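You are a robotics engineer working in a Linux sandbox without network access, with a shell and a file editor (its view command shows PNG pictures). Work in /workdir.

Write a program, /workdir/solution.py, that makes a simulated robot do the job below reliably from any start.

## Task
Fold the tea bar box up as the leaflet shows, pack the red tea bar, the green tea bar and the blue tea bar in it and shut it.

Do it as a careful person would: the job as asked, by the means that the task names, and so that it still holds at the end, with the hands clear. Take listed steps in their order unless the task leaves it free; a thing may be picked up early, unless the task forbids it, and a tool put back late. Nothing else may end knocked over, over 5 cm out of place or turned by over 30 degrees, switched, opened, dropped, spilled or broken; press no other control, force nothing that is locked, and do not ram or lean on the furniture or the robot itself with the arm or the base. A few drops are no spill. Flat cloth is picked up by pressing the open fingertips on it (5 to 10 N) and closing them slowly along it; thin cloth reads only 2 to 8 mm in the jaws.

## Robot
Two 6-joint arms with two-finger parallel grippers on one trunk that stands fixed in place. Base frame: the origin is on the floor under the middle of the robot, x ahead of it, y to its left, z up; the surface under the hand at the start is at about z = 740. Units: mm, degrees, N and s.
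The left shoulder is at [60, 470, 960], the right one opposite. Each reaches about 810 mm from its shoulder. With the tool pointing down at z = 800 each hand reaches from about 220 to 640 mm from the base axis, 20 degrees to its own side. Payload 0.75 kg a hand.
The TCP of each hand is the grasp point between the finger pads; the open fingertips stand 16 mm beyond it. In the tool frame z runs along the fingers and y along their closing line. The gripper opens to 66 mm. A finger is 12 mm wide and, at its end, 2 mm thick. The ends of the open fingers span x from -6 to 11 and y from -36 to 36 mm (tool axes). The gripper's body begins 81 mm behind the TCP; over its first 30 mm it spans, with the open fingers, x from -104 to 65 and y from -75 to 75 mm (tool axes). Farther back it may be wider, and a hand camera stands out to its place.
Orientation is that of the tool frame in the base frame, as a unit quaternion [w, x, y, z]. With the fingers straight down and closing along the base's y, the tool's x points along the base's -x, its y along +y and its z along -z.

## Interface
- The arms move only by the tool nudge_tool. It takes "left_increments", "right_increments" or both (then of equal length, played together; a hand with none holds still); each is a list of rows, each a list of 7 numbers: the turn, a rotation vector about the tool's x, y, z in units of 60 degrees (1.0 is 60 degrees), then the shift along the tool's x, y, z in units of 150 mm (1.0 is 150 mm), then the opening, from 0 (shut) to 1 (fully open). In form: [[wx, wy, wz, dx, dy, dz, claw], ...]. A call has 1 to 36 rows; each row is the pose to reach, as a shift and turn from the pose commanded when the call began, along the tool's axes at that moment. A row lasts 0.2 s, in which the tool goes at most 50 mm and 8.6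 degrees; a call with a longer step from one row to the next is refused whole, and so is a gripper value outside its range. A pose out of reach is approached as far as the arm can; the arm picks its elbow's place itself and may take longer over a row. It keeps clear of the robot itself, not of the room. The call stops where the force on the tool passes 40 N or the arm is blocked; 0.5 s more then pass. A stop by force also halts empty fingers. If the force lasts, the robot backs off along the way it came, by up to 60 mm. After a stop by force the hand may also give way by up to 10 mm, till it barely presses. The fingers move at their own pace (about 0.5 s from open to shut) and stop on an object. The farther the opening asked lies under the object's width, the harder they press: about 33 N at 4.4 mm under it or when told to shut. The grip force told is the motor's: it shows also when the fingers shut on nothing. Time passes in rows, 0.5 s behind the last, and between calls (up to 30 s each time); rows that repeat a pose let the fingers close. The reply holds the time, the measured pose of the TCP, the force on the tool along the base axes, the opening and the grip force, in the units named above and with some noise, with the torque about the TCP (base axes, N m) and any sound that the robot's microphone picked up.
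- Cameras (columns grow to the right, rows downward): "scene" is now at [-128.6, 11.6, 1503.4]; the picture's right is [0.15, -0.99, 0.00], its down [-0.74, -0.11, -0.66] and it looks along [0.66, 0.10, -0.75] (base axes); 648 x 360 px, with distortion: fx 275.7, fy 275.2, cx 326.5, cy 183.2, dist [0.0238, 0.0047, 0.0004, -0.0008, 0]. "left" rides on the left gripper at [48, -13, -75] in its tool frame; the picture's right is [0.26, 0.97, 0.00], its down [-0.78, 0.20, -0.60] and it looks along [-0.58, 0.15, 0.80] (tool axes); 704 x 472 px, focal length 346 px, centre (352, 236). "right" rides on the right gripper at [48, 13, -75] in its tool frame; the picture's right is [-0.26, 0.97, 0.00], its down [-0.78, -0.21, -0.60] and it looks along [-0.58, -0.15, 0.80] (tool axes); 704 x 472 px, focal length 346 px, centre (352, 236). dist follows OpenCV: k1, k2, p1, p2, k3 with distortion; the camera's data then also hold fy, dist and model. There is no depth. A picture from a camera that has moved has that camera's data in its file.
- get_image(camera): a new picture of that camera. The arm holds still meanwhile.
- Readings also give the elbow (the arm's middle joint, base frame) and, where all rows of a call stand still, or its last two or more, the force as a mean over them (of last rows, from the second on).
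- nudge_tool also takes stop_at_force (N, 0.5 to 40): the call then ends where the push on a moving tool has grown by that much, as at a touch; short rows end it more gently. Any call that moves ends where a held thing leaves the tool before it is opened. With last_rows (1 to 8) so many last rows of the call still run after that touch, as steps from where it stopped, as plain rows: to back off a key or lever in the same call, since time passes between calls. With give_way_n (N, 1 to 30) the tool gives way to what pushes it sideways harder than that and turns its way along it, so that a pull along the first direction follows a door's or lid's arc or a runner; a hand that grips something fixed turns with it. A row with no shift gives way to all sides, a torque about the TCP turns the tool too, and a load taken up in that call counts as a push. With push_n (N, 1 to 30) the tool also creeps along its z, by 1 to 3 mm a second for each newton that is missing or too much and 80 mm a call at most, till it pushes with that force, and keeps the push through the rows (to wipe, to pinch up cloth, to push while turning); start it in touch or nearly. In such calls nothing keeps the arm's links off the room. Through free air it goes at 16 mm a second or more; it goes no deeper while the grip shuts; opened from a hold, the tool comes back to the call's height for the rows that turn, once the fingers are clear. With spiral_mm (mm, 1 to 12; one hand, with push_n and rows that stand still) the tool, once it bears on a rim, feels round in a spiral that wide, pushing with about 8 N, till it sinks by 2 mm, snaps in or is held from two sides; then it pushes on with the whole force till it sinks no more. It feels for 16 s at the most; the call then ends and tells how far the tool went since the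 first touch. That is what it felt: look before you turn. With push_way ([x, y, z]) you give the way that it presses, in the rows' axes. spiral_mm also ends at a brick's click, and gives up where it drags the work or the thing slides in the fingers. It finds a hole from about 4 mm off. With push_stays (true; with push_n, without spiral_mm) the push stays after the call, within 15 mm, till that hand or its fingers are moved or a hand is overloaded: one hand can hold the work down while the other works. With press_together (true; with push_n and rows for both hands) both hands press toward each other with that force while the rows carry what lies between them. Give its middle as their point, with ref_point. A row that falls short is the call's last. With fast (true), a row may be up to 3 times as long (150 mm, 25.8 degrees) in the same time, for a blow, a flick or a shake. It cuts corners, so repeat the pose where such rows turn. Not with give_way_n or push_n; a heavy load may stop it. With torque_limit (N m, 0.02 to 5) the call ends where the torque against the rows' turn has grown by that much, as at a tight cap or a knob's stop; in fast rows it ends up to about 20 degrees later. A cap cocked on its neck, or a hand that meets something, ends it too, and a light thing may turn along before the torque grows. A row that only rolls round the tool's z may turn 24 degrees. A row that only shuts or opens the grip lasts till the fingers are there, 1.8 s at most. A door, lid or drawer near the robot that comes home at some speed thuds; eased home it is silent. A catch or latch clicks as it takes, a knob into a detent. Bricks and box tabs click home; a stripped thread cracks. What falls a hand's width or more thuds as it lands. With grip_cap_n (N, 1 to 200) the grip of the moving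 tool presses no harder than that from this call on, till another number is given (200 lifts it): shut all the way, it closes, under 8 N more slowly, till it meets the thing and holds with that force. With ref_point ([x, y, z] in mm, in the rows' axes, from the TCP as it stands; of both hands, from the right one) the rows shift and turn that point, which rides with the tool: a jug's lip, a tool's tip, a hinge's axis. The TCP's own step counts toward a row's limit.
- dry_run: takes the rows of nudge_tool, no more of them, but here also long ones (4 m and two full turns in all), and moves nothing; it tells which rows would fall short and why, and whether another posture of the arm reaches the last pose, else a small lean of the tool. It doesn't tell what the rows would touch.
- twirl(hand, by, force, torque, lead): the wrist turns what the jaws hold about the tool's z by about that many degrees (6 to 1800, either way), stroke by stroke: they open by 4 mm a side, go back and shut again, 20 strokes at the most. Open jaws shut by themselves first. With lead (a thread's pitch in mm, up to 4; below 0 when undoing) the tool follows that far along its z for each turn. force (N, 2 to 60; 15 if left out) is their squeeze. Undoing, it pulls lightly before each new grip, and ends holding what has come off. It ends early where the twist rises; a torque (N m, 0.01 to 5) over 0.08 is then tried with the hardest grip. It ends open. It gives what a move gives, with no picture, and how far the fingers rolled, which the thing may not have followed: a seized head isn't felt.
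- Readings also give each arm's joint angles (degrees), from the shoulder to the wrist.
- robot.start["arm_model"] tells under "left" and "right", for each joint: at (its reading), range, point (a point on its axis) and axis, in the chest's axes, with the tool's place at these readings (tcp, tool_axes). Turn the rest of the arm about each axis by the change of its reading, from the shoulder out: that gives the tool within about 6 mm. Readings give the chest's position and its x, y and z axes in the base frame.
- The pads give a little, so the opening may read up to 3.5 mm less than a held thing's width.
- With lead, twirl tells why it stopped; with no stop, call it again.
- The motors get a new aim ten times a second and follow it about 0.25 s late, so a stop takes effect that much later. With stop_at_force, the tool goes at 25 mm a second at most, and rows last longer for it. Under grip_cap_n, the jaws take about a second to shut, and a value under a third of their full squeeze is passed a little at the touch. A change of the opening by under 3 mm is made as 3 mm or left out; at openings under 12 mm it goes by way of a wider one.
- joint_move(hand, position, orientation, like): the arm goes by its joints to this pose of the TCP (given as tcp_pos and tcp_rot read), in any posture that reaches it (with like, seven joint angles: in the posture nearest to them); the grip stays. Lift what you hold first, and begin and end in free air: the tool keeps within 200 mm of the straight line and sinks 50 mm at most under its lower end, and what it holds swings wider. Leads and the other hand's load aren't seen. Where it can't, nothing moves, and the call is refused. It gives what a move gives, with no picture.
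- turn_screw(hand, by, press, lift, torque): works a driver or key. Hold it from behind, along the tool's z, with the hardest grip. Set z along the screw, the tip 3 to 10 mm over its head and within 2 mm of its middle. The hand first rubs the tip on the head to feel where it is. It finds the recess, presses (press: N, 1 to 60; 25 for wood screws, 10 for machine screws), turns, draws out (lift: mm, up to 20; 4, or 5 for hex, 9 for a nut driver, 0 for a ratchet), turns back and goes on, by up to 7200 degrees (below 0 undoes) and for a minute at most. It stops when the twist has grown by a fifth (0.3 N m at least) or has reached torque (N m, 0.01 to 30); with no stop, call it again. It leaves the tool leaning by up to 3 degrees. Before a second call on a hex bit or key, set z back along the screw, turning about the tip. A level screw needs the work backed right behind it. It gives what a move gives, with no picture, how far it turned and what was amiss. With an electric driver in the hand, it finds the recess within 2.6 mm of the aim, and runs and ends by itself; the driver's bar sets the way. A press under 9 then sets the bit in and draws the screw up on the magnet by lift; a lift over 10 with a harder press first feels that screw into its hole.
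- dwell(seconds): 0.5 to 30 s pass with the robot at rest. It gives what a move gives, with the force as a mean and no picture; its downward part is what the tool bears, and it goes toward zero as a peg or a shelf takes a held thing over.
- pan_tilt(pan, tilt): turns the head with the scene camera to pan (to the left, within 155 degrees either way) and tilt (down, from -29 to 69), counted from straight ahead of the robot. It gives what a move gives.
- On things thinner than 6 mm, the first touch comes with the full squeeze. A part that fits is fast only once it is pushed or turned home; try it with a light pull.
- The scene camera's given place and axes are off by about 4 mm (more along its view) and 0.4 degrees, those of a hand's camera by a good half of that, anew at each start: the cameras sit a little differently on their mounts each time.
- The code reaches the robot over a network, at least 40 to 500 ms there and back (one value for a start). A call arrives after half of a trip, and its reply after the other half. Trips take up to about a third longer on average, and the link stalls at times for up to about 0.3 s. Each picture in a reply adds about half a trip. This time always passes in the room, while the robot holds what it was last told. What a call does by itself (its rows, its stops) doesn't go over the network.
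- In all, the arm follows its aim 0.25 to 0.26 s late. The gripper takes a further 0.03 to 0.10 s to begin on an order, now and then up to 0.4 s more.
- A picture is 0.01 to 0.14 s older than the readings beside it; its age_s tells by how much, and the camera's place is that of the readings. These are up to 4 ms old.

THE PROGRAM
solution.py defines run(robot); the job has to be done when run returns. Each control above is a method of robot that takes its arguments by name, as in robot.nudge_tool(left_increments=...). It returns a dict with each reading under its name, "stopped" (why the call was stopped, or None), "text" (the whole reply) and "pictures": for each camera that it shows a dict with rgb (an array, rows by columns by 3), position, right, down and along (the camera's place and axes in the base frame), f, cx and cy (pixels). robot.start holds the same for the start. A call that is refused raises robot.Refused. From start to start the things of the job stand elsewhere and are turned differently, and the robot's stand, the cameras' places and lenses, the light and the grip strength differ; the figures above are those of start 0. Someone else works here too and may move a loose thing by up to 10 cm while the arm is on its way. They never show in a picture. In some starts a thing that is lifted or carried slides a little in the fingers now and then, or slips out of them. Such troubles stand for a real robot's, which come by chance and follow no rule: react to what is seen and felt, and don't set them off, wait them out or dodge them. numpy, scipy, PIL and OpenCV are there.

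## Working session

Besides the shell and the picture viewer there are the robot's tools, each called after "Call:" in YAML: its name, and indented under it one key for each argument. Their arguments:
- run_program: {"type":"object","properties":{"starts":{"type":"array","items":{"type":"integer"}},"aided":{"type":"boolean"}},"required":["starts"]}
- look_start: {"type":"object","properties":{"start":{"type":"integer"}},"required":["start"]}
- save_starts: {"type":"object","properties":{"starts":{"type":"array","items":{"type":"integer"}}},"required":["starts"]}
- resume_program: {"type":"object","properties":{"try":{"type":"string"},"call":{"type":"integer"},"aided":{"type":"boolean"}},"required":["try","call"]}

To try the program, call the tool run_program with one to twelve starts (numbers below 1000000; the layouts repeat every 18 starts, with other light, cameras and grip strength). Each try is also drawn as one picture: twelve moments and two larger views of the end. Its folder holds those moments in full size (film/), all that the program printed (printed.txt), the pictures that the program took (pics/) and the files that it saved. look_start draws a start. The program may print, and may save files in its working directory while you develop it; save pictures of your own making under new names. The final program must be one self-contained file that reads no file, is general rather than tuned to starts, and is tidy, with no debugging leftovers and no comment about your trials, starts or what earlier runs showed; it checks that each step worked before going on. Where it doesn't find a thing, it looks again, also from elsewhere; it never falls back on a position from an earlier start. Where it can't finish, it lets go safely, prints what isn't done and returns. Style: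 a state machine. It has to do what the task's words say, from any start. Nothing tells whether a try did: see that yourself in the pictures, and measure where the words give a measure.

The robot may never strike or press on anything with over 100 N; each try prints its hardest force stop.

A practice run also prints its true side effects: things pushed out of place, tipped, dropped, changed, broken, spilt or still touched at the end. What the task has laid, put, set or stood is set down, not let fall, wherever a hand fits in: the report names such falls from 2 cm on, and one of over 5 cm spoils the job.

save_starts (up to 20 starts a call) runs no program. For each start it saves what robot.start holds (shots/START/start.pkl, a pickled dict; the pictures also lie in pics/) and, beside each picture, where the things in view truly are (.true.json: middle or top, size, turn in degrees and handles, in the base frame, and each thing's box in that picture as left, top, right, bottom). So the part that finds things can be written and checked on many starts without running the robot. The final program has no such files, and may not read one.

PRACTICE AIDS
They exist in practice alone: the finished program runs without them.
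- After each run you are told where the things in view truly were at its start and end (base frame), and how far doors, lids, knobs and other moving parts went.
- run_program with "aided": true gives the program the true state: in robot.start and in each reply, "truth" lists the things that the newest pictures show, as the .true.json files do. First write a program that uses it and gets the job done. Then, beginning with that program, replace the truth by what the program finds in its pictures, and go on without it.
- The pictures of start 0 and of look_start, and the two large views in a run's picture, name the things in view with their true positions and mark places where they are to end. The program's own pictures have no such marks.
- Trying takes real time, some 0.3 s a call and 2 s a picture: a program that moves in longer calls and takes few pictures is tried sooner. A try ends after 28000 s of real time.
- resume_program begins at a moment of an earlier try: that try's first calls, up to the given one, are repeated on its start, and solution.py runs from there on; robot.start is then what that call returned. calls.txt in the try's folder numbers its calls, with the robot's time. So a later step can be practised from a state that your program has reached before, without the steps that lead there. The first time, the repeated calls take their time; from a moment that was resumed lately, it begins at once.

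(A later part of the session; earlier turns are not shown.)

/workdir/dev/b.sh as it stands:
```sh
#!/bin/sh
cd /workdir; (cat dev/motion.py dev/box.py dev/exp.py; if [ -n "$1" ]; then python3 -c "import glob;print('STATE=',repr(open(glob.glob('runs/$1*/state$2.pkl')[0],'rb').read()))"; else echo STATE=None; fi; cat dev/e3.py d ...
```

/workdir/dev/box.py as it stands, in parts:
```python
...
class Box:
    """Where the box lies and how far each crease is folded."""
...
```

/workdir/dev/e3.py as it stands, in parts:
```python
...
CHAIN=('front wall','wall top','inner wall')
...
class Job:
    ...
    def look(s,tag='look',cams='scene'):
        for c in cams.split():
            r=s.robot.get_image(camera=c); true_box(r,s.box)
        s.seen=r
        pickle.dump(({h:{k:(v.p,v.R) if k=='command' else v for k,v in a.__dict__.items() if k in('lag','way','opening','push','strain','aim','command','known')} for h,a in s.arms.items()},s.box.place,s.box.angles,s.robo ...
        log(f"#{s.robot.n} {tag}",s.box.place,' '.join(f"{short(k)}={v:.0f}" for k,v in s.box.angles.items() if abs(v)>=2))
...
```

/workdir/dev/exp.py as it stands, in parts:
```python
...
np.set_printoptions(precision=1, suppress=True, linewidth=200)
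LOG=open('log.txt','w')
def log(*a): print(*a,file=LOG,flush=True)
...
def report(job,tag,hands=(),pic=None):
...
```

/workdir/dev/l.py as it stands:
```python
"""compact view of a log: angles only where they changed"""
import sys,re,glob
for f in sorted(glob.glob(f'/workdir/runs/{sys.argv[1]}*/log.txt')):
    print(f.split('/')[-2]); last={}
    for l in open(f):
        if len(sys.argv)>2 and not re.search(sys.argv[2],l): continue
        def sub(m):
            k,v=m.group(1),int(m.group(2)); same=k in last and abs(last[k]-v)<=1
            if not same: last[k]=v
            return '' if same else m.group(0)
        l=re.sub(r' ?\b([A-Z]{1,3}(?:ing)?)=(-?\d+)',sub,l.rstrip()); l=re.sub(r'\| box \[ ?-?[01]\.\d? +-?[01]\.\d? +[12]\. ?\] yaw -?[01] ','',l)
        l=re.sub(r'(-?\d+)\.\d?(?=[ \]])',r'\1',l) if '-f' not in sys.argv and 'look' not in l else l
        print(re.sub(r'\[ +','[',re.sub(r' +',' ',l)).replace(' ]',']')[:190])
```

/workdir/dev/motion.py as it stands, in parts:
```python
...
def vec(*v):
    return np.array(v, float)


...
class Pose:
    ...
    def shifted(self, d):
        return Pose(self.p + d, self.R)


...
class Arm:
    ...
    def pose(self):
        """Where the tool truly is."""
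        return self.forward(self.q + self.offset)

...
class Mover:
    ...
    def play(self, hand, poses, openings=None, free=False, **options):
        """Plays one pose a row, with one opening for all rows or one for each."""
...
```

```bash
cd /workdir; python3 dev/l.py 036 | cut -c1-260; ls runs/036_start4/pics
```

```text
036_start4
341 #195 touch: FW=90 WT=70 IW=108 NS=90 NFE=90 NBE=92 FS=90 FFE=90 FBE=94 | r tip [-1 -68 49] e [-1 1 2] F [-0 -1 5] w 65.4
342 #196 seat 10: | r tip [-0 -68 49] e [-0 1 0] F [-3 -3 10] w 65.1
1]|right joints allow a turn about the tool's z of: [40.0, -310]|chest position: [-0.3, 0.1, 960]|chest axes: [[1.0, 0.0, 0.0002], [0.0, 1.0, 0], [-0.0002, 0.0, 1]]|head pan, tilt: [6.7, 50]
344 #197 seat 20: | r tip [-0 -68 49] e [-0 1 0] F [-0 -0 20] w 65.1
1]|right joints allow a turn about the tool's z of: [40.0, -310]|chest position: [-0.3, 0.1, 960]|chest axes: [[1.0, 0.0, 0.0003], [0.0, 1.0, 0], [-0.0003, 0.0, 1]]|head pan, tilt: [6.7, 50]
345 #198 seat 30: | r tip [-0 -68 49] e [-0 1 0] F [0 0 27] w 65.1
0]|right joints allow a turn about the tool's z of: [40.0, -310]|chest position: [-0.4, 0.1, 960]|chest axes: [[1.0, 0.0, 0.0003], [0.0, 1.0, 0], [-0.0003, 0.0, 1]]|head pan, tilt: [6.7, 50]
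#201 seated [380 56 1]
355 #206 hold: | r tip [1 43 3] e [1 0 -1] F [1 2 21] w 59.5
366 #213 pinch land [9 -0 2] w 54 g 15 first: | l tip [-81 197 6] e [8 -0 -3] F [5 -2 12] w 29.4
371 #216 w 52 g 0 second: | l tip [-87 198 9] e [-0 0 -5] F [-1 -1 6] w 28.3
#219 look [379.6 56.6 1.8]
387 #227 pinch land [9 -2 2] w 55 g 14 first: IW=106 | l tip [-81 197 6] e [9 0 -3] F [5 -0 13] w 29.6
392 #230 w 54 g 0 second: | l tip [-83 197 9] e [4 0 -5] F [1 -1 13] w 28.8
#233 look [379. 56.4 2.4]
408 #240 pinch land [9 -0 2] w 55 g 13 first: | l tip [-79 196 7] e [10 -0 -3] F [5 -0 10] w 29.9
412 #244 w 53 g 0 second: | l tip [-92 197 4] e [-0 -0 0] F [-1 -0 2] w 28 stopped in row 5 (left hand): the force on the tool passed its limit at 43 N (the readings are from after the stop)
#247 look [378.8 57.2 2.9]
423 #249 arc 120: | l tip [-27 195 41] e [2 -1 1] F [-0 1 1] w 65.7
428 #253 arc 0 i2: | l tip [-16 198 27] e [0 0 -0] F [-1 1 -0] w 65.7
431 #255 arc 3 i1: | l tip [-11 197 8] e [-0 -0 -0] F [-1 1 -0] w 65.7
#257 look [379. 56.8 2.9] FW=52 WT=55 IW=62
446 #266 pinch land [9 3 1] w 62 g 14 first: | l tip [82 199 9] e [-0 0 0] F [-1 0 -0] w 49 stopped in row 5 (left hand): the force on the tool passed its limit at 45 N (the readings are fro
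452 #269 w 61 g 14 second: | l tip [81 198 11] e [-0 -0 0] F [-3 2 0] w 47 stopped in row 8 (left hand): the force on the tool passed its limit at 48 N (the readings are from after the stop)
#272 look [379. 56.8 2.9]
472 #283 pinch land [10 2 1] w 60 g 14 first: | l tip [81 197 8] e [-0 -0 -0] F [-1 0 2] w 44 stopped in row 5 (left hand): the force on the tool passed its limit at 47 N (the readings are f
479 #285 w 61 g 14 second: | l tip [72 198 9] e [-14 0 -6] F [-11 2 34] w 28.7
#288 look [379. 56.6 3.]
494 #296 pinch land [13 1 2] w 57 g 14 first: | l tip [78 195 6] e [0 -0 0] F [-0 -0 2] w 31 stopped in row 5 (left hand): the force on the tool passed its limit at 47 N (the readings are fr
501 #299 w 59 g 14 second: | l tip [77 195 10] e [-0 -0 -0] F [-2 -0 1] w 39 stopped in row 8 (left hand): the force on the tool passed its limit at 46 N (the readings are from after the sto
#302 look [379. 56.6 3.2]
515 #308 arc 120: | l tip [30 196 40] e [1 -0 1] F [3 -0 -2] w 65.9
520 #312 arc 0 i2: | l tip [14 197 26] e [-1 0 -1] F [0 1 -0] w 65.9
523 #314 arc 3 i1: | l tip [10 196 9] e [0 -0 0] F [0 0 1] w 65.9
#316 look [379. 56.6 3.]
541 #325 pinch land [11 -1 1] w 57 g 14 first: F=25 | l tip [1 254 9] e [-0 -3 -0] F [-2 0 24] w 55.5
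546 #327 w 56 g 14 second: F=45 | l tip [2 254 13] e [-0 0 -1] F [-3 3 29] w 47.1
#330 look [379.6 54.8 2.8] F=18
559 #334 arc 120: F=107 | l tip [3 209 29] e [1 7 -0] F [-3 4 3] w 66.0
564 #338 arc 0 i2: F=149 | l tip [2 192 21] e [0 -0 -0] F [-0 3 3] w 66.0
567 #341 arc 3 i2: F=172 | l tip [3 187 11] e [0 -1 3] F [-8 10 23] w 66.0
#343 look [379.6 54.8 2.8] F=98
578 #345 wing gripped: | l tip [-76 192 15] e [1 0 -0] F [-1 -0 0] w 0.0
581 #346 lid lifted: | l tip [-73 134 100] e [4 2 0] F [-1 2 0] w 0.0
583 #347 lid eased: | l tip [-76 181 53] e [1 1 -0] F [2 -0 -1] w 0.0
#349 look [379.6 54.8 2.8]
598 #358 hold: FW=47 WT=57 IW=64 | box [0 -3 1] yaw -1 | r tip [1 -23 2] e [1 1 -1] F [1 1 23] w 59.7
 !! clearance hands 999 table -6 platform 105
 !! clearance hands 999 table 9 platform 134
605 #362 lid up: | box [0 -3 2] yaw -1 | l tip [-0 252 2] e [0 0 0] F [-1 -0 0] w 0 stopped in row 4 (left hand): the force on the tool passed its limit at 53 N (the readings are from after 
 !! clearance hands 53 table 12 platform 134
608 #363 slid: IW=62 | box [0 -3 1] yaw 0 | l tip [-3 81 93] e [-5 5 -4] F [0 0 0] w 0.0
612 #366 wall up 0 i2: | box [0 -3 1] yaw 0 | l tip [1 73 44] e [-1 -1 -0] F [-1 1 1] w 0.0
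#368 look [380. 50.8 2.5]
227_right.json
227_right.png
240_right.json
240_right.png
241_scene.json
241_scene.png
260_scene.json
260_scene.png
275_scene.json
275_scene.png
289_scene.json
289_scene.png
299_scene.json
299_scene.png
315_scene.json
315_scene.png
332_scene.json
332_scene.png
346_scene.json
346_scene.png
360_scene.json
360_scene.png
374_scene.json
374_scene.png
387_scene.json
387_scene.png
393_scene.json
393_scene.png
412_scene.json
412_scene.png
```

```bash
cd /workdir; grep -l "NWing" runs/0[23]*/log.txt; for r in $(grep -l "NWing=[1-9]" runs/02*/log.txt | tail -2); do echo $r; grep -a pinch $r | cut -c1-220 | tail -5; done; r=$(grep -l "NWing=[1-9]" runs/02*/log.txt | tail -1); grep -A16 "def pinch" $(dirname $r)/solution.py | cut -c1-230; sed -n 18,32p runs/036_start4/printed.txt | cut -c1-130
```

```text
runs/031_start4/log.txt
208 nudge_tool ['left_increments'] [-0.9, 1.6, 1.0] [1.9, 2.5, 22.1] [279.3, 254.7, 762.5] [382.5, 84.3, 755.3] 
209 nudge_tool ['left_increments'] [-3.9, 3.7, 14.6] [2.9, 5.0, 19.0] [281.7, 253.3, 758.5] [382.6, 84.3, 755.3] 
210 nudge_tool ['left_increments'] [2.6, -0.6, 23.1] [1.8, 5.0, 19.7] [281.3, 253.5, 758.4] [382.5, 84.3, 755.3] 
211 nudge_tool ['left_increments'] [1.6, -0.1, 26.4] [2.0, 4.6, 20.6] [281.3, 253.5, 758.4] [382.5, 84.3, 755.3] 
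212 nudge_tool ['left_increments'] [-2.0, -0.4, 23.3] [2.1, 4.2, 20.6] [283.7, 253.6, 758.2] [382.4, 84.0, 755.4] 
213 nudge_tool ['left_increments'] [6.0, -2.6, 12.9] [1.3, 2.3, 22.6] [293.9, 254.1, 763.6] [382.1, 84.0, 755.5] 
214 nudge_tool ['left_increments'] [-0.2, 0.0, -0.1] [-1.8, -2.3, 4.3] [278.9, 252.8, 768.2] [381.9, 84.9, 755.6] stopped in row 3
215 nudge_tool ['right_increments'] [-0.5, 0.0, 0.8] [3.1, 7.9, 12.5] [279.2, 252.8, 768.1] [382.1, 84.5, 755.6] 
216 nudge_tool ['left_increments'] [-1.6, -1.4, 6.9] [1.8, 4.3, 13.8] [291.0, 254.0, 766.1] [381.7, 84.3, 755.7] 
217 nudge_tool ['left_increments'] [-0.6, -0.2, -1.5] [2.2, 4.4, 13.6] [296.5, 251.9, 776.7] [381.7, 84.3, 755.8] 
218 nudge_tool ['left_increments'] [1.5, -0.7, -0.9] [1.6, 3.5, 14.6] [282.5, 252.7, 839.3] [381.7, 84.2, 755.8] 
220 nudge_tool ['left_increments'] [0.0, 0.0, 0.8] [2.7, 5.4, 13.6] [284.7, 251.8, 766.7] [381.6, 84.1, 755.8] 
221 nudge_tool ['left_increments'] [-0.2, -0.1, 1.4] [3.4, 5.1, 14.3] [281.1, 253.9, 764.8] [381.6, 84.1, 755.8] 
222 nudge_tool ['left_increments'] [-0.2, 1.3, 0.6] [2.1, 5.5, 13.5] [278.4, 255.1, 762.6] [381.6, 84.0, 755.8] 
223 nudge_tool ['left_increments'] [-1.9, 2.1, 15.1] [2.6, 5.5, 13.2] [280.4, 254.8, 758.6] [381.6, 84.0, 755.8] dirname: missing operand
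Try 'dirname --help' for more information.
grep: /solution.py: No such file or directory
```

```bash
cd /workdir; grep -l "Wing=[1-9]" runs/0*/log.txt; for r in $(grep -l "Wing=[1-9]" runs/0*/log.txt | head -8); do echo $r; grep -a -i "pinch" $r | grep -a -E "l tip \[ *-?[0-9.]+ +(19|2[0-9])[0-9]" | sed -E 's/ (NS|FS|NFE|FFE|NBE|FBE|FW|WT|IW)=-?[0-9]+//g' | cut -c1-200 | tail -6; done; r=$(grep -l "Wing=[1-9]" runs/02*/log.txt runs/030*/log.txt | tail -1); grep -A14 "def pinch" $(dirname $r)/solution.py | cut -c1-230
```

```text
runs/031_start4/log.txt
runs/031_start4/log.txt
49 #33 pinch land [ 9.8 -3.1  2. ] w 56.4 d 21.9 g 20 rolled: NWing=8 | box [-0.4 -0.3  1. ] yaw 0 | l tip [-83.1 197.5  10.4] e [ 2.7  0.  -4. ] F [ 0.5 -1.  10.3] w 31.9 
63 #41 pinch land [11.2 -3.2  2. ] w 53.6 d 20.5 g 20 rolled: NWing=38 | box [ 0.6 -0.4  1. ] yaw -1 | l tip [-92.4 198.2  11.6] e [-6.4  0.7 -2.3] F [-7.7  3.2 19.4] w 35.4 
96 #61 pinch land [10.4  4.8  1.7] w 59.6 d 20.8 g 20 rolled: NWing=98 FWing=7 | box [ 0.6 -0.2  1. ] yaw -0 | l tip [ 76.7 199.1   9.5] e [-11.7   1.6  -5.6] F [-11.4   3.1  25.8] w 31.6 
110 #70 pinch land [10.5  2.7  1.8] w 60.6 d 21.8 g 20 rolled: NWing=98 FWing=43 | box [-0.6 -0.2  1. ] yaw 1 | l tip [ 89.6 199.2  12.6] e [ 1.7  1.7 -2.7] F [ 6.7 -0.8 20. ] w 43.9 
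145 #91 pinch land [11.1 -1.9  1.6] w 56.8 d 21.7 g 20 rolled: F=30 NWing=97 FWing=100 | box [-0.2 -0.4  1. ] yaw 0 | l tip [  2.3 263.9  11.6] e [-0.2 10.4 -2.9] F [-1.3  8.1 20.3] w 35.8 
159 #100 pinch land [11.8 -2.8  1.4] w 53.3 d 18.6 g 15 rolled: F=41 NWing=97 FWing=100 | box [-0.2  0.   1. ] yaw 0 | l tip [  3.3 263.4  11.1] e [ 0.8  8.4 -2.8] F [-0.6  7.  22.2] w 35.4 dirname: missing operand
Try 'dirname --help' for more information.
grep: /solution.py: No such file or directory
```

```bash
cd /workdir; for r in runs/0[01]* runs/02[0-6]*; do echo "$(basename $r): $(grep -h -o -E 'def [a-z_0-9]+' $r/solution.py | awk '{print $2}' | grep -v -x -E 'vec|unit|sin|cos|turn|turn_of|__init__|__matmul__|inverse|shifted|tool_axes|forward|take_reading|pose|target|expected_lag|learn_lag|command_for|steps|row|blend|between|note|jump|within_limits|send|play|settle|stiffen|go|mirrored|blank_panels|panel_pose|crease|log|short|truth|true_box|report|__getattr__|f|_box|hand_points|run' | tr '\n' ' ' | cut -c1-130) | push_n:$(grep -c push_n $r/solution.py)"; done
```

```text
002_start0: q2 rot move show  | push_n:0
003_start0: q2 rot move show  | push_n:0
004_start0: q2 rot move show rotv fk ik  | push_n:0
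004_start4: q2 rot move show rotv fk ik  | push_n:0
005_start0: q2 rot move show rotv fk ik  | push_n:0
006_start0: commands line setup at  | push_n:0
007_start0: commands line setup at dry  | push_n:0
008_start0: commands line setup at dry  | push_n:0
009_start0: commands line setup at rec pinch  | push_n:0
010_start0: line setup at rec touch press pinch  | push_n:0
011_start0: line setup at rec touch press pinch  | push_n:0
012_start0: line setup at rec touch press pinch  | push_n:0
013_start0: line setup at rec touch press ang touch fin  | push_n:0
014_start0: line setup at rec touch press ang touch fin  | push_n:0
015_start0: line setup at rec touch press ang touch fin  | push_n:0
016_start0: line setup at rec touch press ang touch fin  | push_n:0
017_start0: line setup at rec touch press ang touch rows_open pinch  | push_n:0
018_start0: line setup at rec touch press ang touch fin fin  | push_n:0
019_start0: line setup at rec touch press ang touch pinch  | push_n:0
020_start0: line setup at rec touch press ang touch cam_pose  | push_n:0
021_start0: fingertip look land unload drag jaws pinch upright  | push_n:0
022_start0: fingertip leaning look land unload lift drag jaws pinch arc tip  | push_n:0
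023_start0: fingertip leaning look land unload lift drag jaws pinch arc tip  | push_n:0
024_start0: fingertip leaning kept jaws look land unload lift drag hold over pinch arc tip ear at sides ears free  | push_n:0
025_start0: fingertip leaning kept jaws look land unload lift drag hold over pinch arc tip ear at sides ears free tips  | push_n:0
026_start0: fingertip leaning kept jaws look land unload lift drag hold over pinch arc tip ear at sides ears on_chain chain_path front_up tip  | push_n:0
```

```bash
cd /workdir; for r in 009 012 013 014 015 016 017 018 019; do echo "=== $r"; awk '/^def run/,0' runs/${r}_start0/solution.py | cut -c1-170 | head -14; done | head -120
```

```text
=== 009
def run(robot):
    m,box=setup(robot)
    W=Pose([0,0,740])
    for h,P,R in (('right',[480,-120,0],tool_axes([.1,.1,-1],Y)),('right',[330,-180,0],tool_axes([.1,.4,-1],X)),('left',[560,300,0],tool_axes([.2,0,-1],Y)),('left',[580,1
        a=m.arms[h]; P=np.array(P,float)
        m.jump(h,at(W,P+[0,0,100],R)); m.go(h,at(W,P+[0,0,12],R),opening=0,free=True); rec(m,h)
        for z in range(9,-25,-3):
            m.go(h,at(W,P+[0,0,z],R),mm=2); rec(m,h,'c')
            if a.force[2]>13: break
        P[2]=z; report(m,W,'press',[h])
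        u=unit((P-a.points[0])*[1,1,0]); v=np.cross(Z,u)
        for d in (u*-4,u*-8,u*-12,u*-4,u*2,u*-4,v*4-4*u,v*8-4*u,v*0-4*u,-v*4-4*u,-v*8-4*u,-4*u,-4*u+3*Z,-4*u+6*Z,-4*u+9*Z,-4*u+12*Z):
            m.go(h,at(W,P+d,R),mm=2); rec(m,h,'c')
        m.go(h,at(W,P+[0,0,130],R))
=== 012
def run(robot):
    m,box=setup(robot)
    L=m.arms['left']
    def pinch(tilt,z,w,x=-76):
        R=tool_axes([-sin(tilt),0,-cos(tilt)],X); return at(box,[x,10,z],R,vec(0,w/2+2*(tilt>0),16))
    m.jump('left',pinch(-2.6,100,66,-69)); m.go('left',pinch(-2.6,12,66,-69),opening=66,free=True); report(m,box,'above',['left'],pic='scene')
    got=touch(m,'left',pinch(-2.6,7,66,-69)); report(m,box,f'touch',['left'])
    z=3+got.p[2]-pinch(-2.6,3,66).p[2]; log('z',z)
    press(m,'left',pinch(-2.6,z,66,-69),14);report(m,box,f'press {L.push}',['left'],pic='left')
    m.go('left',pinch(-2.6,z,66,-69),opening=56); report(m,box,f'close',['left'])
    x=-69-4
    # roll, closing as the geometry asks
    rows=[]
    ts=np.arange(0,31,3.)
=== 013
def run(robot):
    m,box=setup(robot)
    L=m.arms['left']; R=m.arms['right']
    Rh=tool_axes([0.15,sin(30),-cos(30)],X)
    m.jump('right',at(box,[0,-40,80],Rh)); m.go('right',at(box,[0,-40,14],Rh),opening=0,free=True)
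    got=touch(m,'right',at(box,[0,-40,9],Rh)); press(m,'right',got,15); report(m,box,'hold',['right'],pic='scene')
    def fin(x,z,tilt,w=50):
        Rr=tool_axes([-sin(tilt),0,-cos(tilt)],X); return at(box,[x,30,z],Rr,vec(0,-w/2,16))
    m.jump('left',fin(-134,60,-10)); L.opening=50
    for tilt,pre,P in ((-10,6,6),(-10,10,10),(-20,8,8)):
        box=true_box(m.reply) if abs(ang(m,'left side'))<1 else box
        m.go('left',fin(-134,25,tilt),free=True); m.go('left',fin(-134,12,tilt),free=True)
        got=touch(m,'left',fin(-134,6,tilt)); z0=got.p[2]-fin(-134,0,tilt).p[2]
        press(m,'left',got,P); report(m,box,f'--- {tilt} {pre} {P} z0 {z0:.1f}',['left'])
=== 014
def run(robot):
    m,box=setup(robot)
    L=m.arms['left']; R=m.arms['right']
    Rh=tool_axes([0.15,sin(30),-cos(30)],X)
    m.jump('right',at(box,[112,-20,80],Rh)); m.go('right',at(box,[112,-20,14],Rh),opening=0,free=True)
    got=touch(m,'right',at(box,[112,-20,9],Rh)); press(m,'right',got,22); report(m,box,'hold',['right'],pic='scene')
    def fin(x,z,tilt,w=50):
        Rr=tool_axes([-sin(tilt),0,-cos(tilt)],X); return at(box,[x,-10,z],Rr,vec(0,-w/2,16))
    m.jump('left',fin(-134,60,-10)); L.opening=50
    tilt,pre,P=-10,7,8
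    m.go('left',fin(-134,25,tilt),free=True); m.go('left',fin(-134,12,tilt),free=True)
    got=touch(m,'left',fin(-134,6,tilt)); z0=got.p[2]-fin(-134,0,tilt).p[2]
    press(m,'left',got,P); report(m,box,f'--- {tilt} {pre} {P} z0 {z0:.1f}',['left'])
    m.go('left',fin(-131.5+pre,z0,tilt),mm=2); report(m,box,'pre',['left'])
=== 015
def run(robot):
    m,box=setup(robot)
    L=m.arms['left']; R=m.arms['right']
    Rh=tool_axes([0.15,sin(30),-cos(30)],X)
    m.jump('right',at(box,[112,-20,80],Rh)); m.go('right',at(box,[112,-20,14],Rh),opening=0,free=True)
    got=touch(m,'right',at(box,[112,-20,9],Rh)); press(m,'right',got,22); report(m,box,'hold',['right'],pic='scene')
    def fin(x,z,tilt,w=50):
        Rr=tool_axes([-sin(tilt),0,-cos(tilt)],X); return at(box,[x,-10,z],Rr,vec(0,-w/2,16))
    m.jump('left',fin(-134,60,-10)); L.opening=50
    tilt,pre,P=-10,7,8
    m.go('left',fin(-134,25,tilt),free=True); m.go('left',fin(-134,12,tilt),free=True)
    got=touch(m,'left',fin(-134,6,tilt)); z0=got.p[2]-fin(-134,0,tilt).p[2]
    press(m,'left',got,P); report(m,box,f'--- {tilt} {pre} {P} z0 {z0:.1f}',['left'])
    m.go('left',fin(-131.5+pre,z0,tilt),mm=2); report(m,box,'pre',['left'])
=== 016
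def run(robot):
    m,box=setup(robot)
    L=m.arms['left']; R=m.arms['right']
    Rh=tool_axes([0.15,sin(30),-cos(30)],X)
    m.jump('right',at(box,[112,-20,80],Rh)); m.go('right',at(box,[112,-20,14],Rh),opening=0,free=True)
    got=touch(m,'right',at(box,[112,-20,9],Rh)); press(m,'right',got,22); report(m,box,'hold',['right'],pic='scene')
    def fin(x,z,tilt,w=50):
        Rr=tool_axes([-sin(tilt),0,-cos(tilt)],X); return at(box,[x,-10,z],Rr,vec(0,-w/2,16))
    m.jump('left',fin(-134,60,-10)); L.opening=50
    for tilt,pre,P in ((-10,7,8),(0,10,8),(-25,8,12)):
        tilt=min(tilt,-4)
        m.go('left',fin(-134,25,tilt),free=True); m.go('left',fin(-134,12,tilt),free=True)
        got=touch(m,'left',fin(-134,6,tilt)); z0=got.p[2]-fin(-134,0,tilt).p[2]
        press(m,'left',got,P); report(m,box,f'--- {tilt} {pre} {P} z0 {z0:.1f}',['left'])
=== 017
def run(robot):
    m,box=setup(robot)
    L=m.arms['left']
    def pinch(tilt,z,w,x=-76):
        R=tool_axes([-sin(tilt),0,-cos(tilt)],X); return at(box,[x,10,z],R,vec(0,w/2+2*(tilt>0),16))
    m.jump('left',pinch(-1.2,100,66,-68)); 
    m.go('left',pinch(-1.2,12,66,-68),opening=66,free=True); report(m,box,'above',['left'],pic='scene')
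    got=touch(m,'left',pinch(-1.2,7,66,-68)); report(m,box,f'touch',['left'])
    z=3+got.p[2]-pinch(-1.2,3,66).p[2]; log('z',z)
    press(m,'left',pinch(-1.2,z,66,-68),15);press(m,'left',pinch(-1.2,z,66,-68),29);report(m,box,f'press {L.push}',['left'],pic='left')
    m.go('left',pinch(-1.2,z,66,-68),opening=58); report(m,box,f'close',['left'])
    x=-68-4
    for t,w in ((3,58),(6,55),(9,55),(12,52),(16,52),(20,49),(25,46),(30,46),(30,40),(25,34),(20,28),(10,20),(0,12)):
        m.go('left',pinch(t,z,58,x),opening=w,degrees=2); report(m,box,f'rolled {t} {w}',['left'])
=== 018
def run(robot):
    m,box=setup(robot)
    L=m.arms['left']; R=m.arms['right']
    Rh=tool_axes([0.15,sin(30),-cos(30)],X)
    m.jump('right',at(box,[-20,-40,80],Rh)); m.go('right',at(box,[-20,-40,14],Rh),opening=0,free=True)
    got=touch(m,'right',at(box,[-20,-40,9],Rh)); press(m,'right',got,24); report(m,box,'hold',['right'],pic='scene')
    def fin(x,z,tilt,w=66):
        Rr=tool_axes([-sin(tilt),-.2,-cos(tilt)],X); return at(box,[x,0,z],Rr,vec(0,-w/2,16))
    def fin(x,z,tilt,w=66):
        Rr=tool_axes([-sin(tilt),0,-cos(tilt)],X); return at(box,[x,30,z],Rr,vec(0,-w/2,16))
    m.jump('left',fin(-134,60,-4)); L.opening=66
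    for tilt,pre,P,t2 in ((-3.8,12,10,-3.8),(-3.8,12,10,-15),(-3.8,16,12,-3.8)):
        m.go('left',fin(-134,25,tilt),free=True); m.go('left',fin(-134,12,tilt),free=True)
        got=touch(m,'left',fin(-134,6,tilt)); z0=got.p[2]-fin(-134,0,tilt).p[2]
```

```bash
cd /workdir; sed -i "s/{short(k)}={T\[k\]\['now'\]:.0f}\" for k in PANELS/{short(k)}={T[k]['now']:.{int(k in PRECISE)}f}\" for k in PANELS/; s/^LOG=open/PRECISE=()\nLOG=open/" dev/exp.py
cat > dev/r.py <<'E'
PRECISE=CHAIN
def run(robot):
    s=Job(robot,4); m=s.mover; a=s.arms['right']; s.robot.get_image(camera='right')
    here=a.pose; base=set(m.reply['text'].split('\n'))
    def rep(t): report(s,t,['right']); log('    ',[l[:150] for l in m.reply['text'].split('\n') if not re.match(r'(left|right|chest|head|time)',l)], m.reply['right_gripper_force'])
    m.play('right',[a.target]*4,0,grip_cap_n=200); rep('hard')
    m.play('right',[a.target]*4,0); rep('hard')
    for cap in(18,11,6): m.play('right',[a.target]*5,0,grip_cap_n=cap); rep(f'cap {cap}')
    m.play('right',[a.target]*4,0,grip_cap_n=200); rep('hard')
    for w in(6,9,12): m.play('right',[a.target]*4,w); rep(f'w {w}')
    m.play('right',[a.target]*4,22); rep('open')
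    s.look('x','right')
import re
E
dev/b.sh 035_start4 185
```

```text
(no output)
```

Call:
resume_program:
  try: "035_start4"
  call: 185
  aided: true

```text
start 4: the program ran to its end; ended at 344 s after 12 calls; force stops 0; side effects: gs flat box is still touched; picture: runs/037_start4/film.png
truly, at the start (base frame, mm): tea bar box middle [404.0, 11.0, 741.0], turned -6.0 degrees; tea bar middle [405.0, -271.0, 749.0], turned 91.0 degrees; tea bar box inside top [405.0, 13.0, 743.0], turned -6.0 degrees; tea bar middle [597.0, -99.0, 749.0], turned -78.0 degrees; tea bar middle [518.0, -218.0, 749.0], turned -51.0 degrees; tea bar box left back ear middle [305.0, 115.0, 741.0], turned to 0.0 degrees (shut 90.0, open 0.0); tea bar box back wall middle [414.0, 105.0, 741.0], turned to -0.0 degrees (shut 90.0, open 0.0); tea bar box left side middle [296.0, 22.0, 741.0], turned to 0.0 degrees (shut 90.0, open 0.0); tea bar box left lid wing middle [325.0, 206.0, 741.0], turned to 0.0 degrees (shut 90.0, open 0.0); tea bar box lid middle [423.0, 193.0, 741.0], turned to -0.0 degrees (shut 90.0, open 0.0); tea bar box left front ear middle [286.0, -75.0, 741.0], turned to -0.0 degrees (shut 90.0, open 0.0); tea bar box front wall middle [395.0, -83.0, 741.0], turned to -0.0 degrees (shut 90.0, open 0.0); tea bar box right back ear middle [522.0, 93.0, 741.0], turned to 0.0 degrees (shut 90.0, open 0.0); tea bar box right side middle [513.0, 0.0, 741.0], turned to 0.0 degrees (shut 90.0, open 0.0); tea bar box right lid wing middle [522.0, 186.0, 741.0], turned to 0.0 degrees (shut 90.0, open 0.0); tea bar box lid flap middle [431.0, 277.0, 741.0], turned to 0.0 degrees (shut 90.0, open 0.0)
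truly, at the end (base frame, mm): tea bar box middle [379.0, 55.0, 741.0], turned 2.0 degrees; tea bar middle [405.0, -271.0, 749.0], turned 91.0 degrees; tea bar box inside top [379.0, 56.0, 743.0], turned 2.0 degrees; tea bar middle [597.0, -99.0, 749.0], turned -78.0 degrees; tea bar middle [518.0, -218.0, 749.0], turned -51.0 degrees; tea bar box left front ear middle [323.0, -16.0, 764.0], turned to 89.6 degrees (shut 90.0, open 0.0); tea bar box front wall middle [381.0, -17.0, 764.0], turned to 89.7 degrees (shut 90.0, open 0.0); tea bar box inner wall middle [381.0, -10.0, 767.0], turned to 108.4 degrees (shut 90.0, open 0.0); tea bar box back wall middle [376.0, 149.0, 742.0], turned to 0.0 degrees (shut 90.0, open 0.0); tea bar box wall top middle [381.0, -14.0, 788.0], turned to 69.7 degrees (shut 90.0, open 0.0); tea bar box right back ear middle [438.0, 123.0, 764.0], turned to 94.1 degrees (shut 90.0, open 0.0); tea bar box left back ear middle [316.0, 120.0, 764.0], turned to 92.0 degrees (shut 90.0, open 0.0); tea bar box left side middle [292.0, 52.0, 764.0], turned to 89.9 degrees (shut 90.0, open 0.0); tea bar box right side middle [465.0, 57.0, 764.0], turned to 89.9 degrees (shut 90.0, open 0.0); tea bar box lid middle [373.0, 238.0, 742.0], turned to -0.0 degrees (shut 90.0, open 0.0); tea bar box right lid wing middle [472.0, 244.0, 742.0], turned to 0.0 degrees (shut 90.0, open 0.0)
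truly, parts that move: tea bar box left back ear turns from 90 (shut) to 0 (open) degrees: 0 at the start, 0 to 92.1 on the way, 92 at the end; tea bar box back wall turns from 90 (shut) to 0 (open) degrees: -0 at the start, -0 to -0 on the way, 0 at the end; tea bar box left side turns from 90 (shut) to 0 (open) degrees: 0 at the start, 0 to 90 on the way, 89.9 at the end; tea bar box left lid wing turns from 90 (shut) to 0 (open) degrees: 0 at the start, 0 to 0 on the way, 0 at the end; tea bar box lid turns from 90 (shut) to 0 (open) degrees: -0 at the start, -0 to -0 on the way, -0 at the end; tea bar box left front ear turns from 90 (shut) to 0 (open) degrees: -0 at the start, -0 to 103.8 on the way, 89.6 at the end; tea bar box front wall turns from 90 (shut) to 0 (open) degrees: -0 at the start, -0 to 91.7 on the way, 89.7 at the end; tea bar box right back ear turns from 90 (shut) to 0 (open) degrees: 0 at the start, 0 to 94.1 on the way, 94.1 at the end
187 nudge_tool ['right_increments'] [1.8, -1.5, 22.7] [1.5, 4.5, 0.0] [380.6, 99.9, 759.4] [337.5, -19.9, 762.6] 
188 nudge_tool ['right_increments'] [1.2, -2.6, 22.5] [2.4, 4.5, 0.7] [380.5, 99.9, 759.4] [337.5, -20.0, 762.6] 
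189 nudge_tool ['right_increments'] [1.9, -2.1, 21.9] [2.0, 5.8, 0.3] [380.5, 99.9, 759.4] [337.5, -20.0, 762.6] 
190 nudge_tool ['right_increments'] [1.0, -2.5, 20.6] [1.8, 6.4, -0.2] [380.4, 99.8, 759.4] [337.4, -20.1, 762.6] 
191 nudge_tool ['right_increments'] [0.8, -2.2, 22.3] [0.7, 3.1, -0.5] [380.3, 99.8, 759.4] [337.4, -20.2, 762.6] 
192 nudge_tool ['right_increments'] [1.9, -2.2, 22.1] [0.9, 2.1, -0.7] [380.3, 99.7, 759.4] [337.3, -20.2, 762.6] 
193 nudge_tool ['right_increments'] [0.7, -1.8, 22.0] [-0.1, 2.0, -0.4] [380.2, 99.7, 759.4] [337.2, -20.3, 762.6] 
194 nudge_tool ['right_increments'] [1.5, -1.7, 22.6] [-0.4, 1.1, -1.6] [379.8, 99.2, 759.6] [337.4, -21.3, 762.9] 
195 nudge_tool ['right_increments'] [-0.3, -1.5, 22.5] [-1.5, 1.9, -1.8] [379.8, 99.1, 759.6] [337.0, -21.7, 763.3] 
196 nudge_tool ['right_increments'] [0.5, -1.6, 23.2] [0.9, 2.5, -0.7] [379.8, 99.2, 759.6] [337.9, -21.5, 762.8]
```

```bash
cd /workdir; sed -E 's/ (NS|FS|NFE|FFE|NBE|FBE)=-?[0-9]+//g; s/ +/ /g' runs/037*/log.txt | cut -c1-200
```

```text
327 #187 hard: FW=90.0 WT=70.2 IW=109.9 | box [-0.4 0.2 1. ] yaw -0 | r tip [-45.4 -66.2 6.7] e [-1.7 2.3 0.6] F [1.6 4.5 0. ] w 8.3 
 [] 24.9
328 #188 hard: FW=90.0 WT=70.2 IW=109.9 | box [-0.4 0.2 1. ] yaw -0 | r tip [-45.4 -66.3 6.7] e [-1.7 2.2 0.6] F [2.5 4.4 0.7] w 8.3 
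 [] 24.7
330 #189 cap 18: FW=90.0 WT=70.3 IW=109.8 | box [-0.4 0.2 1. ] yaw -0 | r tip [-45.4 -66.4 6.7] e [-1.7 2.2 0.6] F [2.1 5.7 0.3] w 8.6 
 [] 15.8
332 #190 cap 11: FW=90.0 WT=70.4 IW=109.7 | box [-0.4 0.2 1. ] yaw 1 | r tip [-45.5 -66.4 6.7] e [-1.8 2.2 0.6] F [ 2. 6.4 -0.2] w 8.8 
 [] 10.4
334 #191 cap 6: FW=90.0 WT=70.5 IW=109.6 | box [-0.4 0.2 1. ] yaw 1 | r tip [-45.5 -66.6 6.8] e [-1.8 2. 0.6] F [ 0.8 3.1 -0.5] w 9.0 
 [] 5.4
336 #192 hard: FW=90.0 WT=70.4 IW=109.7 | box [-0.4 0.2 1. ] yaw 1 | r tip [-45.6 -66.6 6.8] e [-1.9 2. 0.6] F [ 1. 2.1 -0.7] w 8.3 
 [] 25.1
338 #193 w 6: FW=90.0 WT=70.6 IW=109.5 | box [-0.4 -0.8 1. ] yaw 1 | r tip [-45.7 -66.6 6.7] e [-2. 1.9 0.6] F [-0.1 2. -0.4] w 8.8 
 [] 8.9
340 #194 w 9: FW=90.0 WT=71.0 IW=109.2 | box [-0.4 -0.8 1. ] yaw 1 | r tip [-45.6 -67.7 7. ] e [-1.9 0.9 0.9] F [-0.4 1.1 -1.6] w 8.4 
 [] 24.9
342 #195 w 12: FW=89.8 WT=69.6 IW=108.6 | box [-0.4 -0.8 1. ] yaw 1 | r tip [-46. -68.1 7.4] e [-2.3 0.5 1.2] F [-1.5 1.9 -1.8] w 12.7 
 [] 0.5
344 #196 open: FW=89.8 WT=69.7 IW=108.5 | box [-0.4 -0.8 1. ] yaw 1 | r tip [-45.1 -67.9 6.9] e [-1.4 0.7 0.7] F [ 1. 2.5 -0.7] w 21.7 
 [] 0.2
#197 x [378.8 54.6 1.7] FW=90 WT=70 IW=108
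```

```bash
cd /workdir; ls runs/037_start4/pics runs/004_start4/pics | head -50 | tr '\n' ' '; python3 - <<'E'
import cv2,glob,numpy as np
a=cv2.imread('runs/036_start4/pics/240_right.png')
cv2.imwrite('/tmp/m.png',np.clip(cv2.resize(a,None,fx=1.8,fy=1.8,interpolation=cv2.INTER_CUBIC)*1.5,0,255).astype('u1'))
E
```

```text
runs/004_start4/pics: 000_left.json 000_left.png 000_right.json 000_right.png 000_scene.json 000_scene.png 007_left.json 007_left.png 010_left.json 010_left.png 014_left.json 014_left.png 018_left.json 018_left.png 021_left.json 021_left.png 025_left.json 025_left.png 029_left.json 029_left.png 033_left.json 033_left.png 036_left.json 036_left.png 040_left.json 040_left.png 044_left.json 044_left.png 047_left.json 047_left.png 051_left.json 051_left.png 055_left.json 055_left.png 058_left.json 058_left.png 062_left.json 062_left.png 066_left.json 066_left.png 069_left.json 069_left.png 073_left.json 073_left.png 077_left.json 077_left.png 080_left.json 080_left.png 084_left.json 
```

View /tmp/m.png

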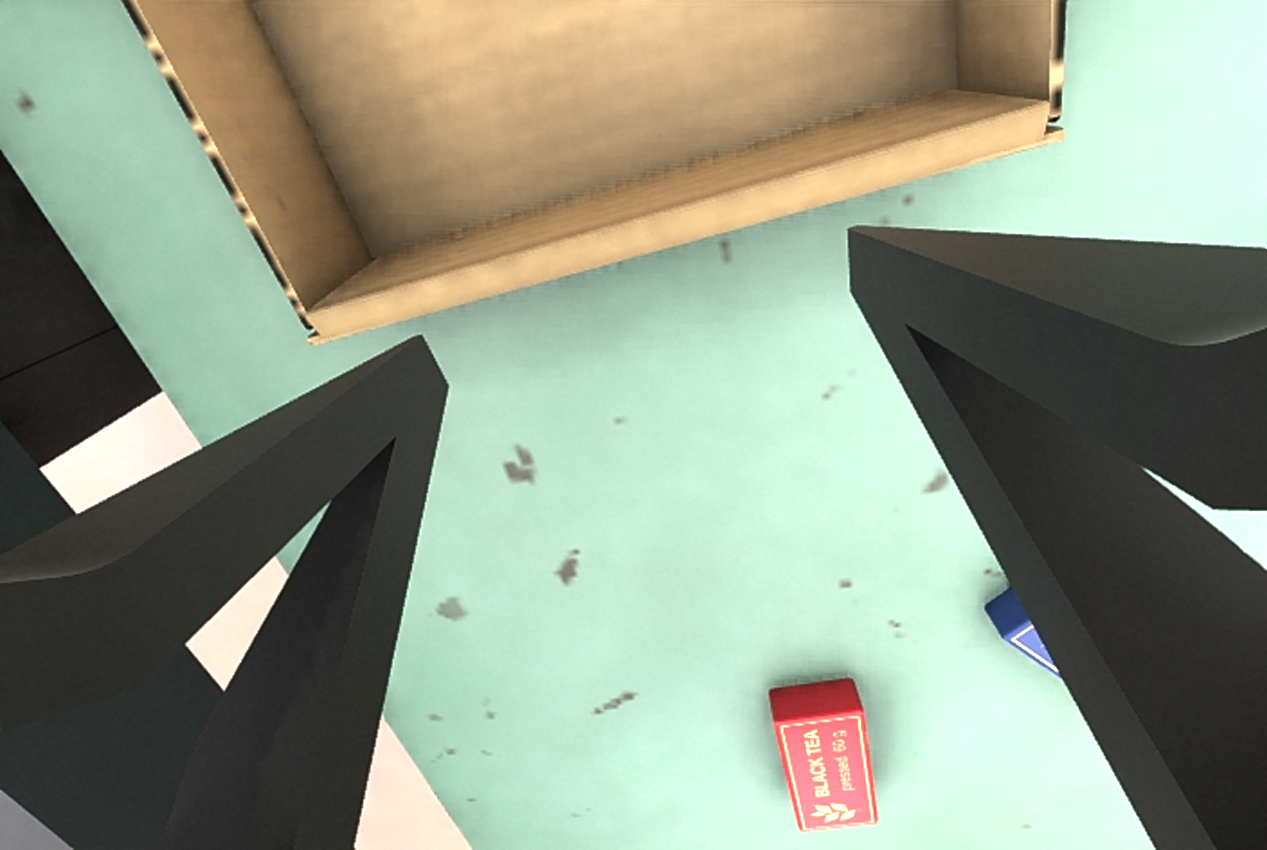

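```bash
cd /workdir; python3 - <<'E'
import cv2,glob,numpy as np,json,pickle
exec(open('dev/motion.py').read()); exec(open('dev/box.py').read())
# rectify base plane near the slot from the nearest flat views
box=Box(404.4,11.0,-5.9); best=[]
for f in sorted(glob.glob('runs/004_start4/pics/*_[lr]*.json')):
    c=json.load(open(f)); p=box.pose@vec(47,-65,3); d=p-c['position']; zc=d@c['along']
    u=c['cx']+c['f']*(d@c['right'])/zc; v=c['cy']+c['f']*(d@c['down'])/zc
    if 60<u<640 and 40<v<400: best.append((zc,f,u,v))
best.sort(); print(best[:3]); T=[]
for zc,f,u,v in best[:2]:
    im=cv2.imread(f[:-4]+'png'); T.append(cv2.resize(cv2.getRectSubPix(im,(160,100),(u,v)),None,fx=4,fy=4,interpolation=cv2.INTER_CUBIC))
a=cv2.imread('runs/036_start4/pics/240_right.png'); b=cv2.imread('runs/035_start4/pics/225_right.png')
U=[cv2.resize(cv2.getRectSubPix(a,(160,100),(275,130)),None,fx=4,fy=4,interpolation=cv2.INTER_CUBIC)*1.6,cv2.resize(cv2.getRectSubPix(b,(160,100),(350,370)),None,fx=4,fy=4,interpolation=cv2.INTER_CUBIC)*3.]
cv2.imwrite('/tmp/m.png',np.clip(np.vstack([np.hstack(T),np.hstack(U)]),0,255).astype('u1'))
E
```

```text
[(np.float64(123.80352374816648), 'runs/004_start4/pics/093_right.json', np.float64(217.25225204542087), np.float64(86.48877591946177)), (np.float64(155.0311513309736), 'runs/004_start4/pics/025_left.json', np.float64(262.29788428616837), np.float64(124.23929437229624)), (np.float64(166.62746718763316), 'runs/004_start4/pics/111_right.json', np.float64(338.22890225814695), np.float64(123.2338729767577))]
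```

View /tmp/m.png

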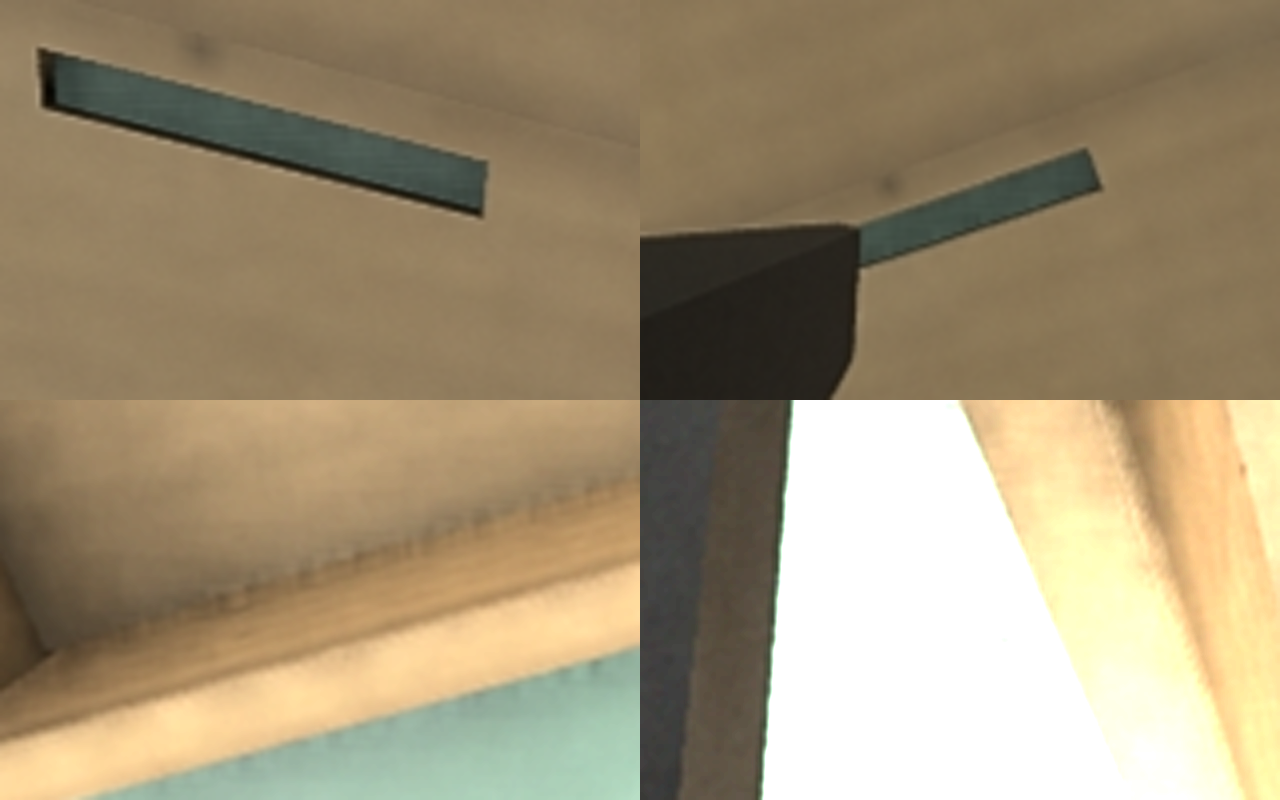

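```bash
cd /workdir; cat > dev/r.py <<'E'
PRECISE=CHAIN
def run(robot):
    s=Job(robot,4); m=s.mover; a=s.arms['right']; s.robot.get_image(camera='right')
    def rep(t): report(s,t,['right']); log('    ',[l[:150] for l in m.reply['text'].split('\n') if not re.match(r'(left|right|chest|head|time)',l)], m.reply['right_gripper_force'])
    p=a.target
    m.play('right',[p.shifted(Z*5)]*3); rep('up')
    m.play('right',[a.target]*4,0,grip_cap_n=200); rep('hard')
    m.play('right',[a.target]*3,0,grip_cap_n=7); rep('cap 7')
    for f in(10,18,26):
        a.push=-Z*f; m.play('right',[p.shifted(-Z*1)]*3,0); rep(f'down {f}')
    a.push=-Z*0; m.play('right',[a.pose]*2,0)
    m.play('right',[a.target]*4,22,grip_cap_n=200); rep('open')
    s.look('x','right')
import re
E
dev/b.sh 037_start4 197
```

```text
(no output)
```

Call:
resume_program:
  try: "037_start4"
  call: 197
  aided: true

```text
start 4: the program ran to its end; ended at 358 s after 10 calls; force stops 0; side effects: gs flat box is still touched; picture: runs/038_start4/film.png
truly, at the start (base frame, mm): tea bar box middle [404.0, 11.0, 741.0], turned -6.0 degrees; tea bar middle [405.0, -271.0, 749.0], turned 91.0 degrees; tea bar box inside top [405.0, 13.0, 743.0], turned -6.0 degrees; tea bar middle [597.0, -99.0, 749.0], turned -78.0 degrees; tea bar middle [518.0, -218.0, 749.0], turned -51.0 degrees; tea bar box left back ear middle [305.0, 115.0, 741.0], turned to 0.0 degrees (shut 90.0, open 0.0); tea bar box back wall middle [414.0, 105.0, 741.0], turned to -0.0 degrees (shut 90.0, open 0.0); tea bar box left side middle [296.0, 22.0, 741.0], turned to 0.0 degrees (shut 90.0, open 0.0); tea bar box left lid wing middle [325.0, 206.0, 741.0], turned to 0.0 degrees (shut 90.0, open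 0.0); tea bar box lid middle [423.0, 193.0, 741.0], turned to -0.0 degrees (shut 90.0, open 0.0); tea bar box left front ear middle [286.0, -75.0, 741.0], turned to -0.0 degrees (shut 90.0, open 0.0); tea bar box front wall middle [395.0, -83.0, 741.0], turned to -0.0 degrees (shut 90.0, open 0.0); tea bar box right back ear middle [522.0, 93.0, 741.0], turned to 0.0 degrees (shut 90.0, open 0.0); tea bar box right side middle [513.0, 0.0, 741.0], turned to 0.0 degrees (shut 90.0, open 0.0); tea bar box right lid wing middle [522.0, 186.0, 741.0], turned to 0.0 degrees (shut 90.0, open 0.0); tea bar box lid flap middle [431.0, 277.0, 741.0], turned to 0.0 degrees (shut 90.0, open 0.0)
truly, at the end (base frame, mm): tea bar box middle [379.0, 54.0, 741.0], turned 2.0 degrees; tea bar middle [405.0, -271.0, 749.0], turned 91.0 degrees; tea bar box inside top [379.0, 56.0, 743.0], turned 2.0 degrees; tea bar middle [597.0, -99.0, 749.0], turned -78.0 degrees; tea bar middle [518.0, -218.0, 749.0], turned -51.0 degrees; tea bar box left front ear middle [324.0, -16.0, 764.0], turned to 89.6 degrees (shut 90.0, open 0.0); tea bar box front wall middle [382.0, -18.0, 764.0], turned to 89.5 degrees (shut 90.0, open 0.0); tea bar box inner wall middle [381.0, -11.0, 766.0], turned to 99.5 degrees (shut 90.0, open 0.0); tea bar box back wall middle [375.0, 148.0, 742.0], turned to 0.0 degrees (shut 90.0, open 0.0); tea bar box wall top middle [381.0, -14.0, 787.0], turned to 79.5 degrees (shut 90.0, open 0.0); tea bar box right back ear middle [438.0, 123.0, 764.0], turned to 94.1 degrees (shut 90.0, open 0.0); tea bar box left back ear middle [315.0, 119.0, 764.0], turned to 92.0 degrees (shut 90.0, open 0.0); tea bar box left side middle [292.0, 51.0, 764.0], turned to 89.9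 degrees (shut 90.0, open 0.0); tea bar box right side middle [465.0, 57.0, 764.0], turned to 89.9 degrees (shut 90.0, open 0.0); tea bar box lid middle [372.0, 237.0, 742.0], turned to -0.0 degrees (shut 90.0, open 0.0); tea bar box right lid wing middle [471.0, 244.0, 742.0], turned to 0.0 degrees (shut 90.0, open 0.0)
truly, parts that move: tea bar box left back ear turns from 90 (shut) to 0 (open) degrees: 0 at the start, 0 to 92 on the way, 92 at the end; tea bar box back wall turns from 90 (shut) to 0 (open) degrees: -0 at the start, -0 to 0.1 on the way, 0 at the end; tea bar box left side turns from 90 (shut) to 0 (open) degrees: 0 at the start, 0 to 90 on the way, 89.9 at the end; tea bar box left lid wing turns from 90 (shut) to 0 (open) degrees: 0 at the start, 0 to 0.1 on the way, 0.1 at the end; tea bar box lid turns from 90 (shut) to 0 (open) degrees: -0 at the start, -0 to -0 on the way, -0 at the end; tea bar box left front ear turns from 90 (shut) to 0 (open) degrees: -0 at the start, -0 to 89.8 on the way, 89.6 at the end; tea bar box front wall turns from 90 (shut) to 0 (open) degrees: -0 at the start, -0 to 90.3 on the way, 89.5 at the end; tea bar box right back ear turns from 90 (shut) to 0 (open) degrees: 0 at the start, 0 to 94.1 on the way, 94.1 at the end
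199 nudge_tool ['right_increments'] [0.7, -0.1, 24.3] [-1.2, 0.4, -0.8] [379.8, 99.4, 759.4] [338.4, -22.8, 764.4] 
200 nudge_tool ['right_increments'] [0.1, -1.2, 24.4] [-1.2, -0.4, 0.6] [379.6, 99.2, 759.4] [338.5, -22.1, 765.2] 
201 nudge_tool ['right_increments'] [0.7, -1.3, 24.0] [-1.2, 0.6, -0.4] [379.6, 99.2, 759.4] [338.5, -22.2, 765.3] 
202 nudge_tool ['right_increments'] [2.1, -2.1, 22.1] [0.0, 1.1, 9.5] [379.6, 99.2, 759.4] [338.2, -22.5, 758.4] 
203 nudge_tool ['right_increments'] [0.9, -2.5, 22.1] [1.5, 1.2, 18.7] [379.7, 99.2, 759.3] [338.3, -22.5, 758.4] 
204 nudge_tool ['right_increments'] [1.1, -1.8, 22.2] [2.0, 1.0, 24.4] [379.7, 99.2, 759.3] [338.4, -22.6, 758.4] 
205 nudge_tool ['right_increments'] [-0.6, 0.1, 25.5] [-0.4, 0.5, 5.2] [379.6, 99.2, 759.3] [338.1, -22.3, 758.4] 
206 nudge_tool ['right_increments'] [0.8, -0.8, 24.1] [-2.3, -3.7, 8.7] [379.7, 99.3, 759.3] [338.8, -24.5, 758.4]
```

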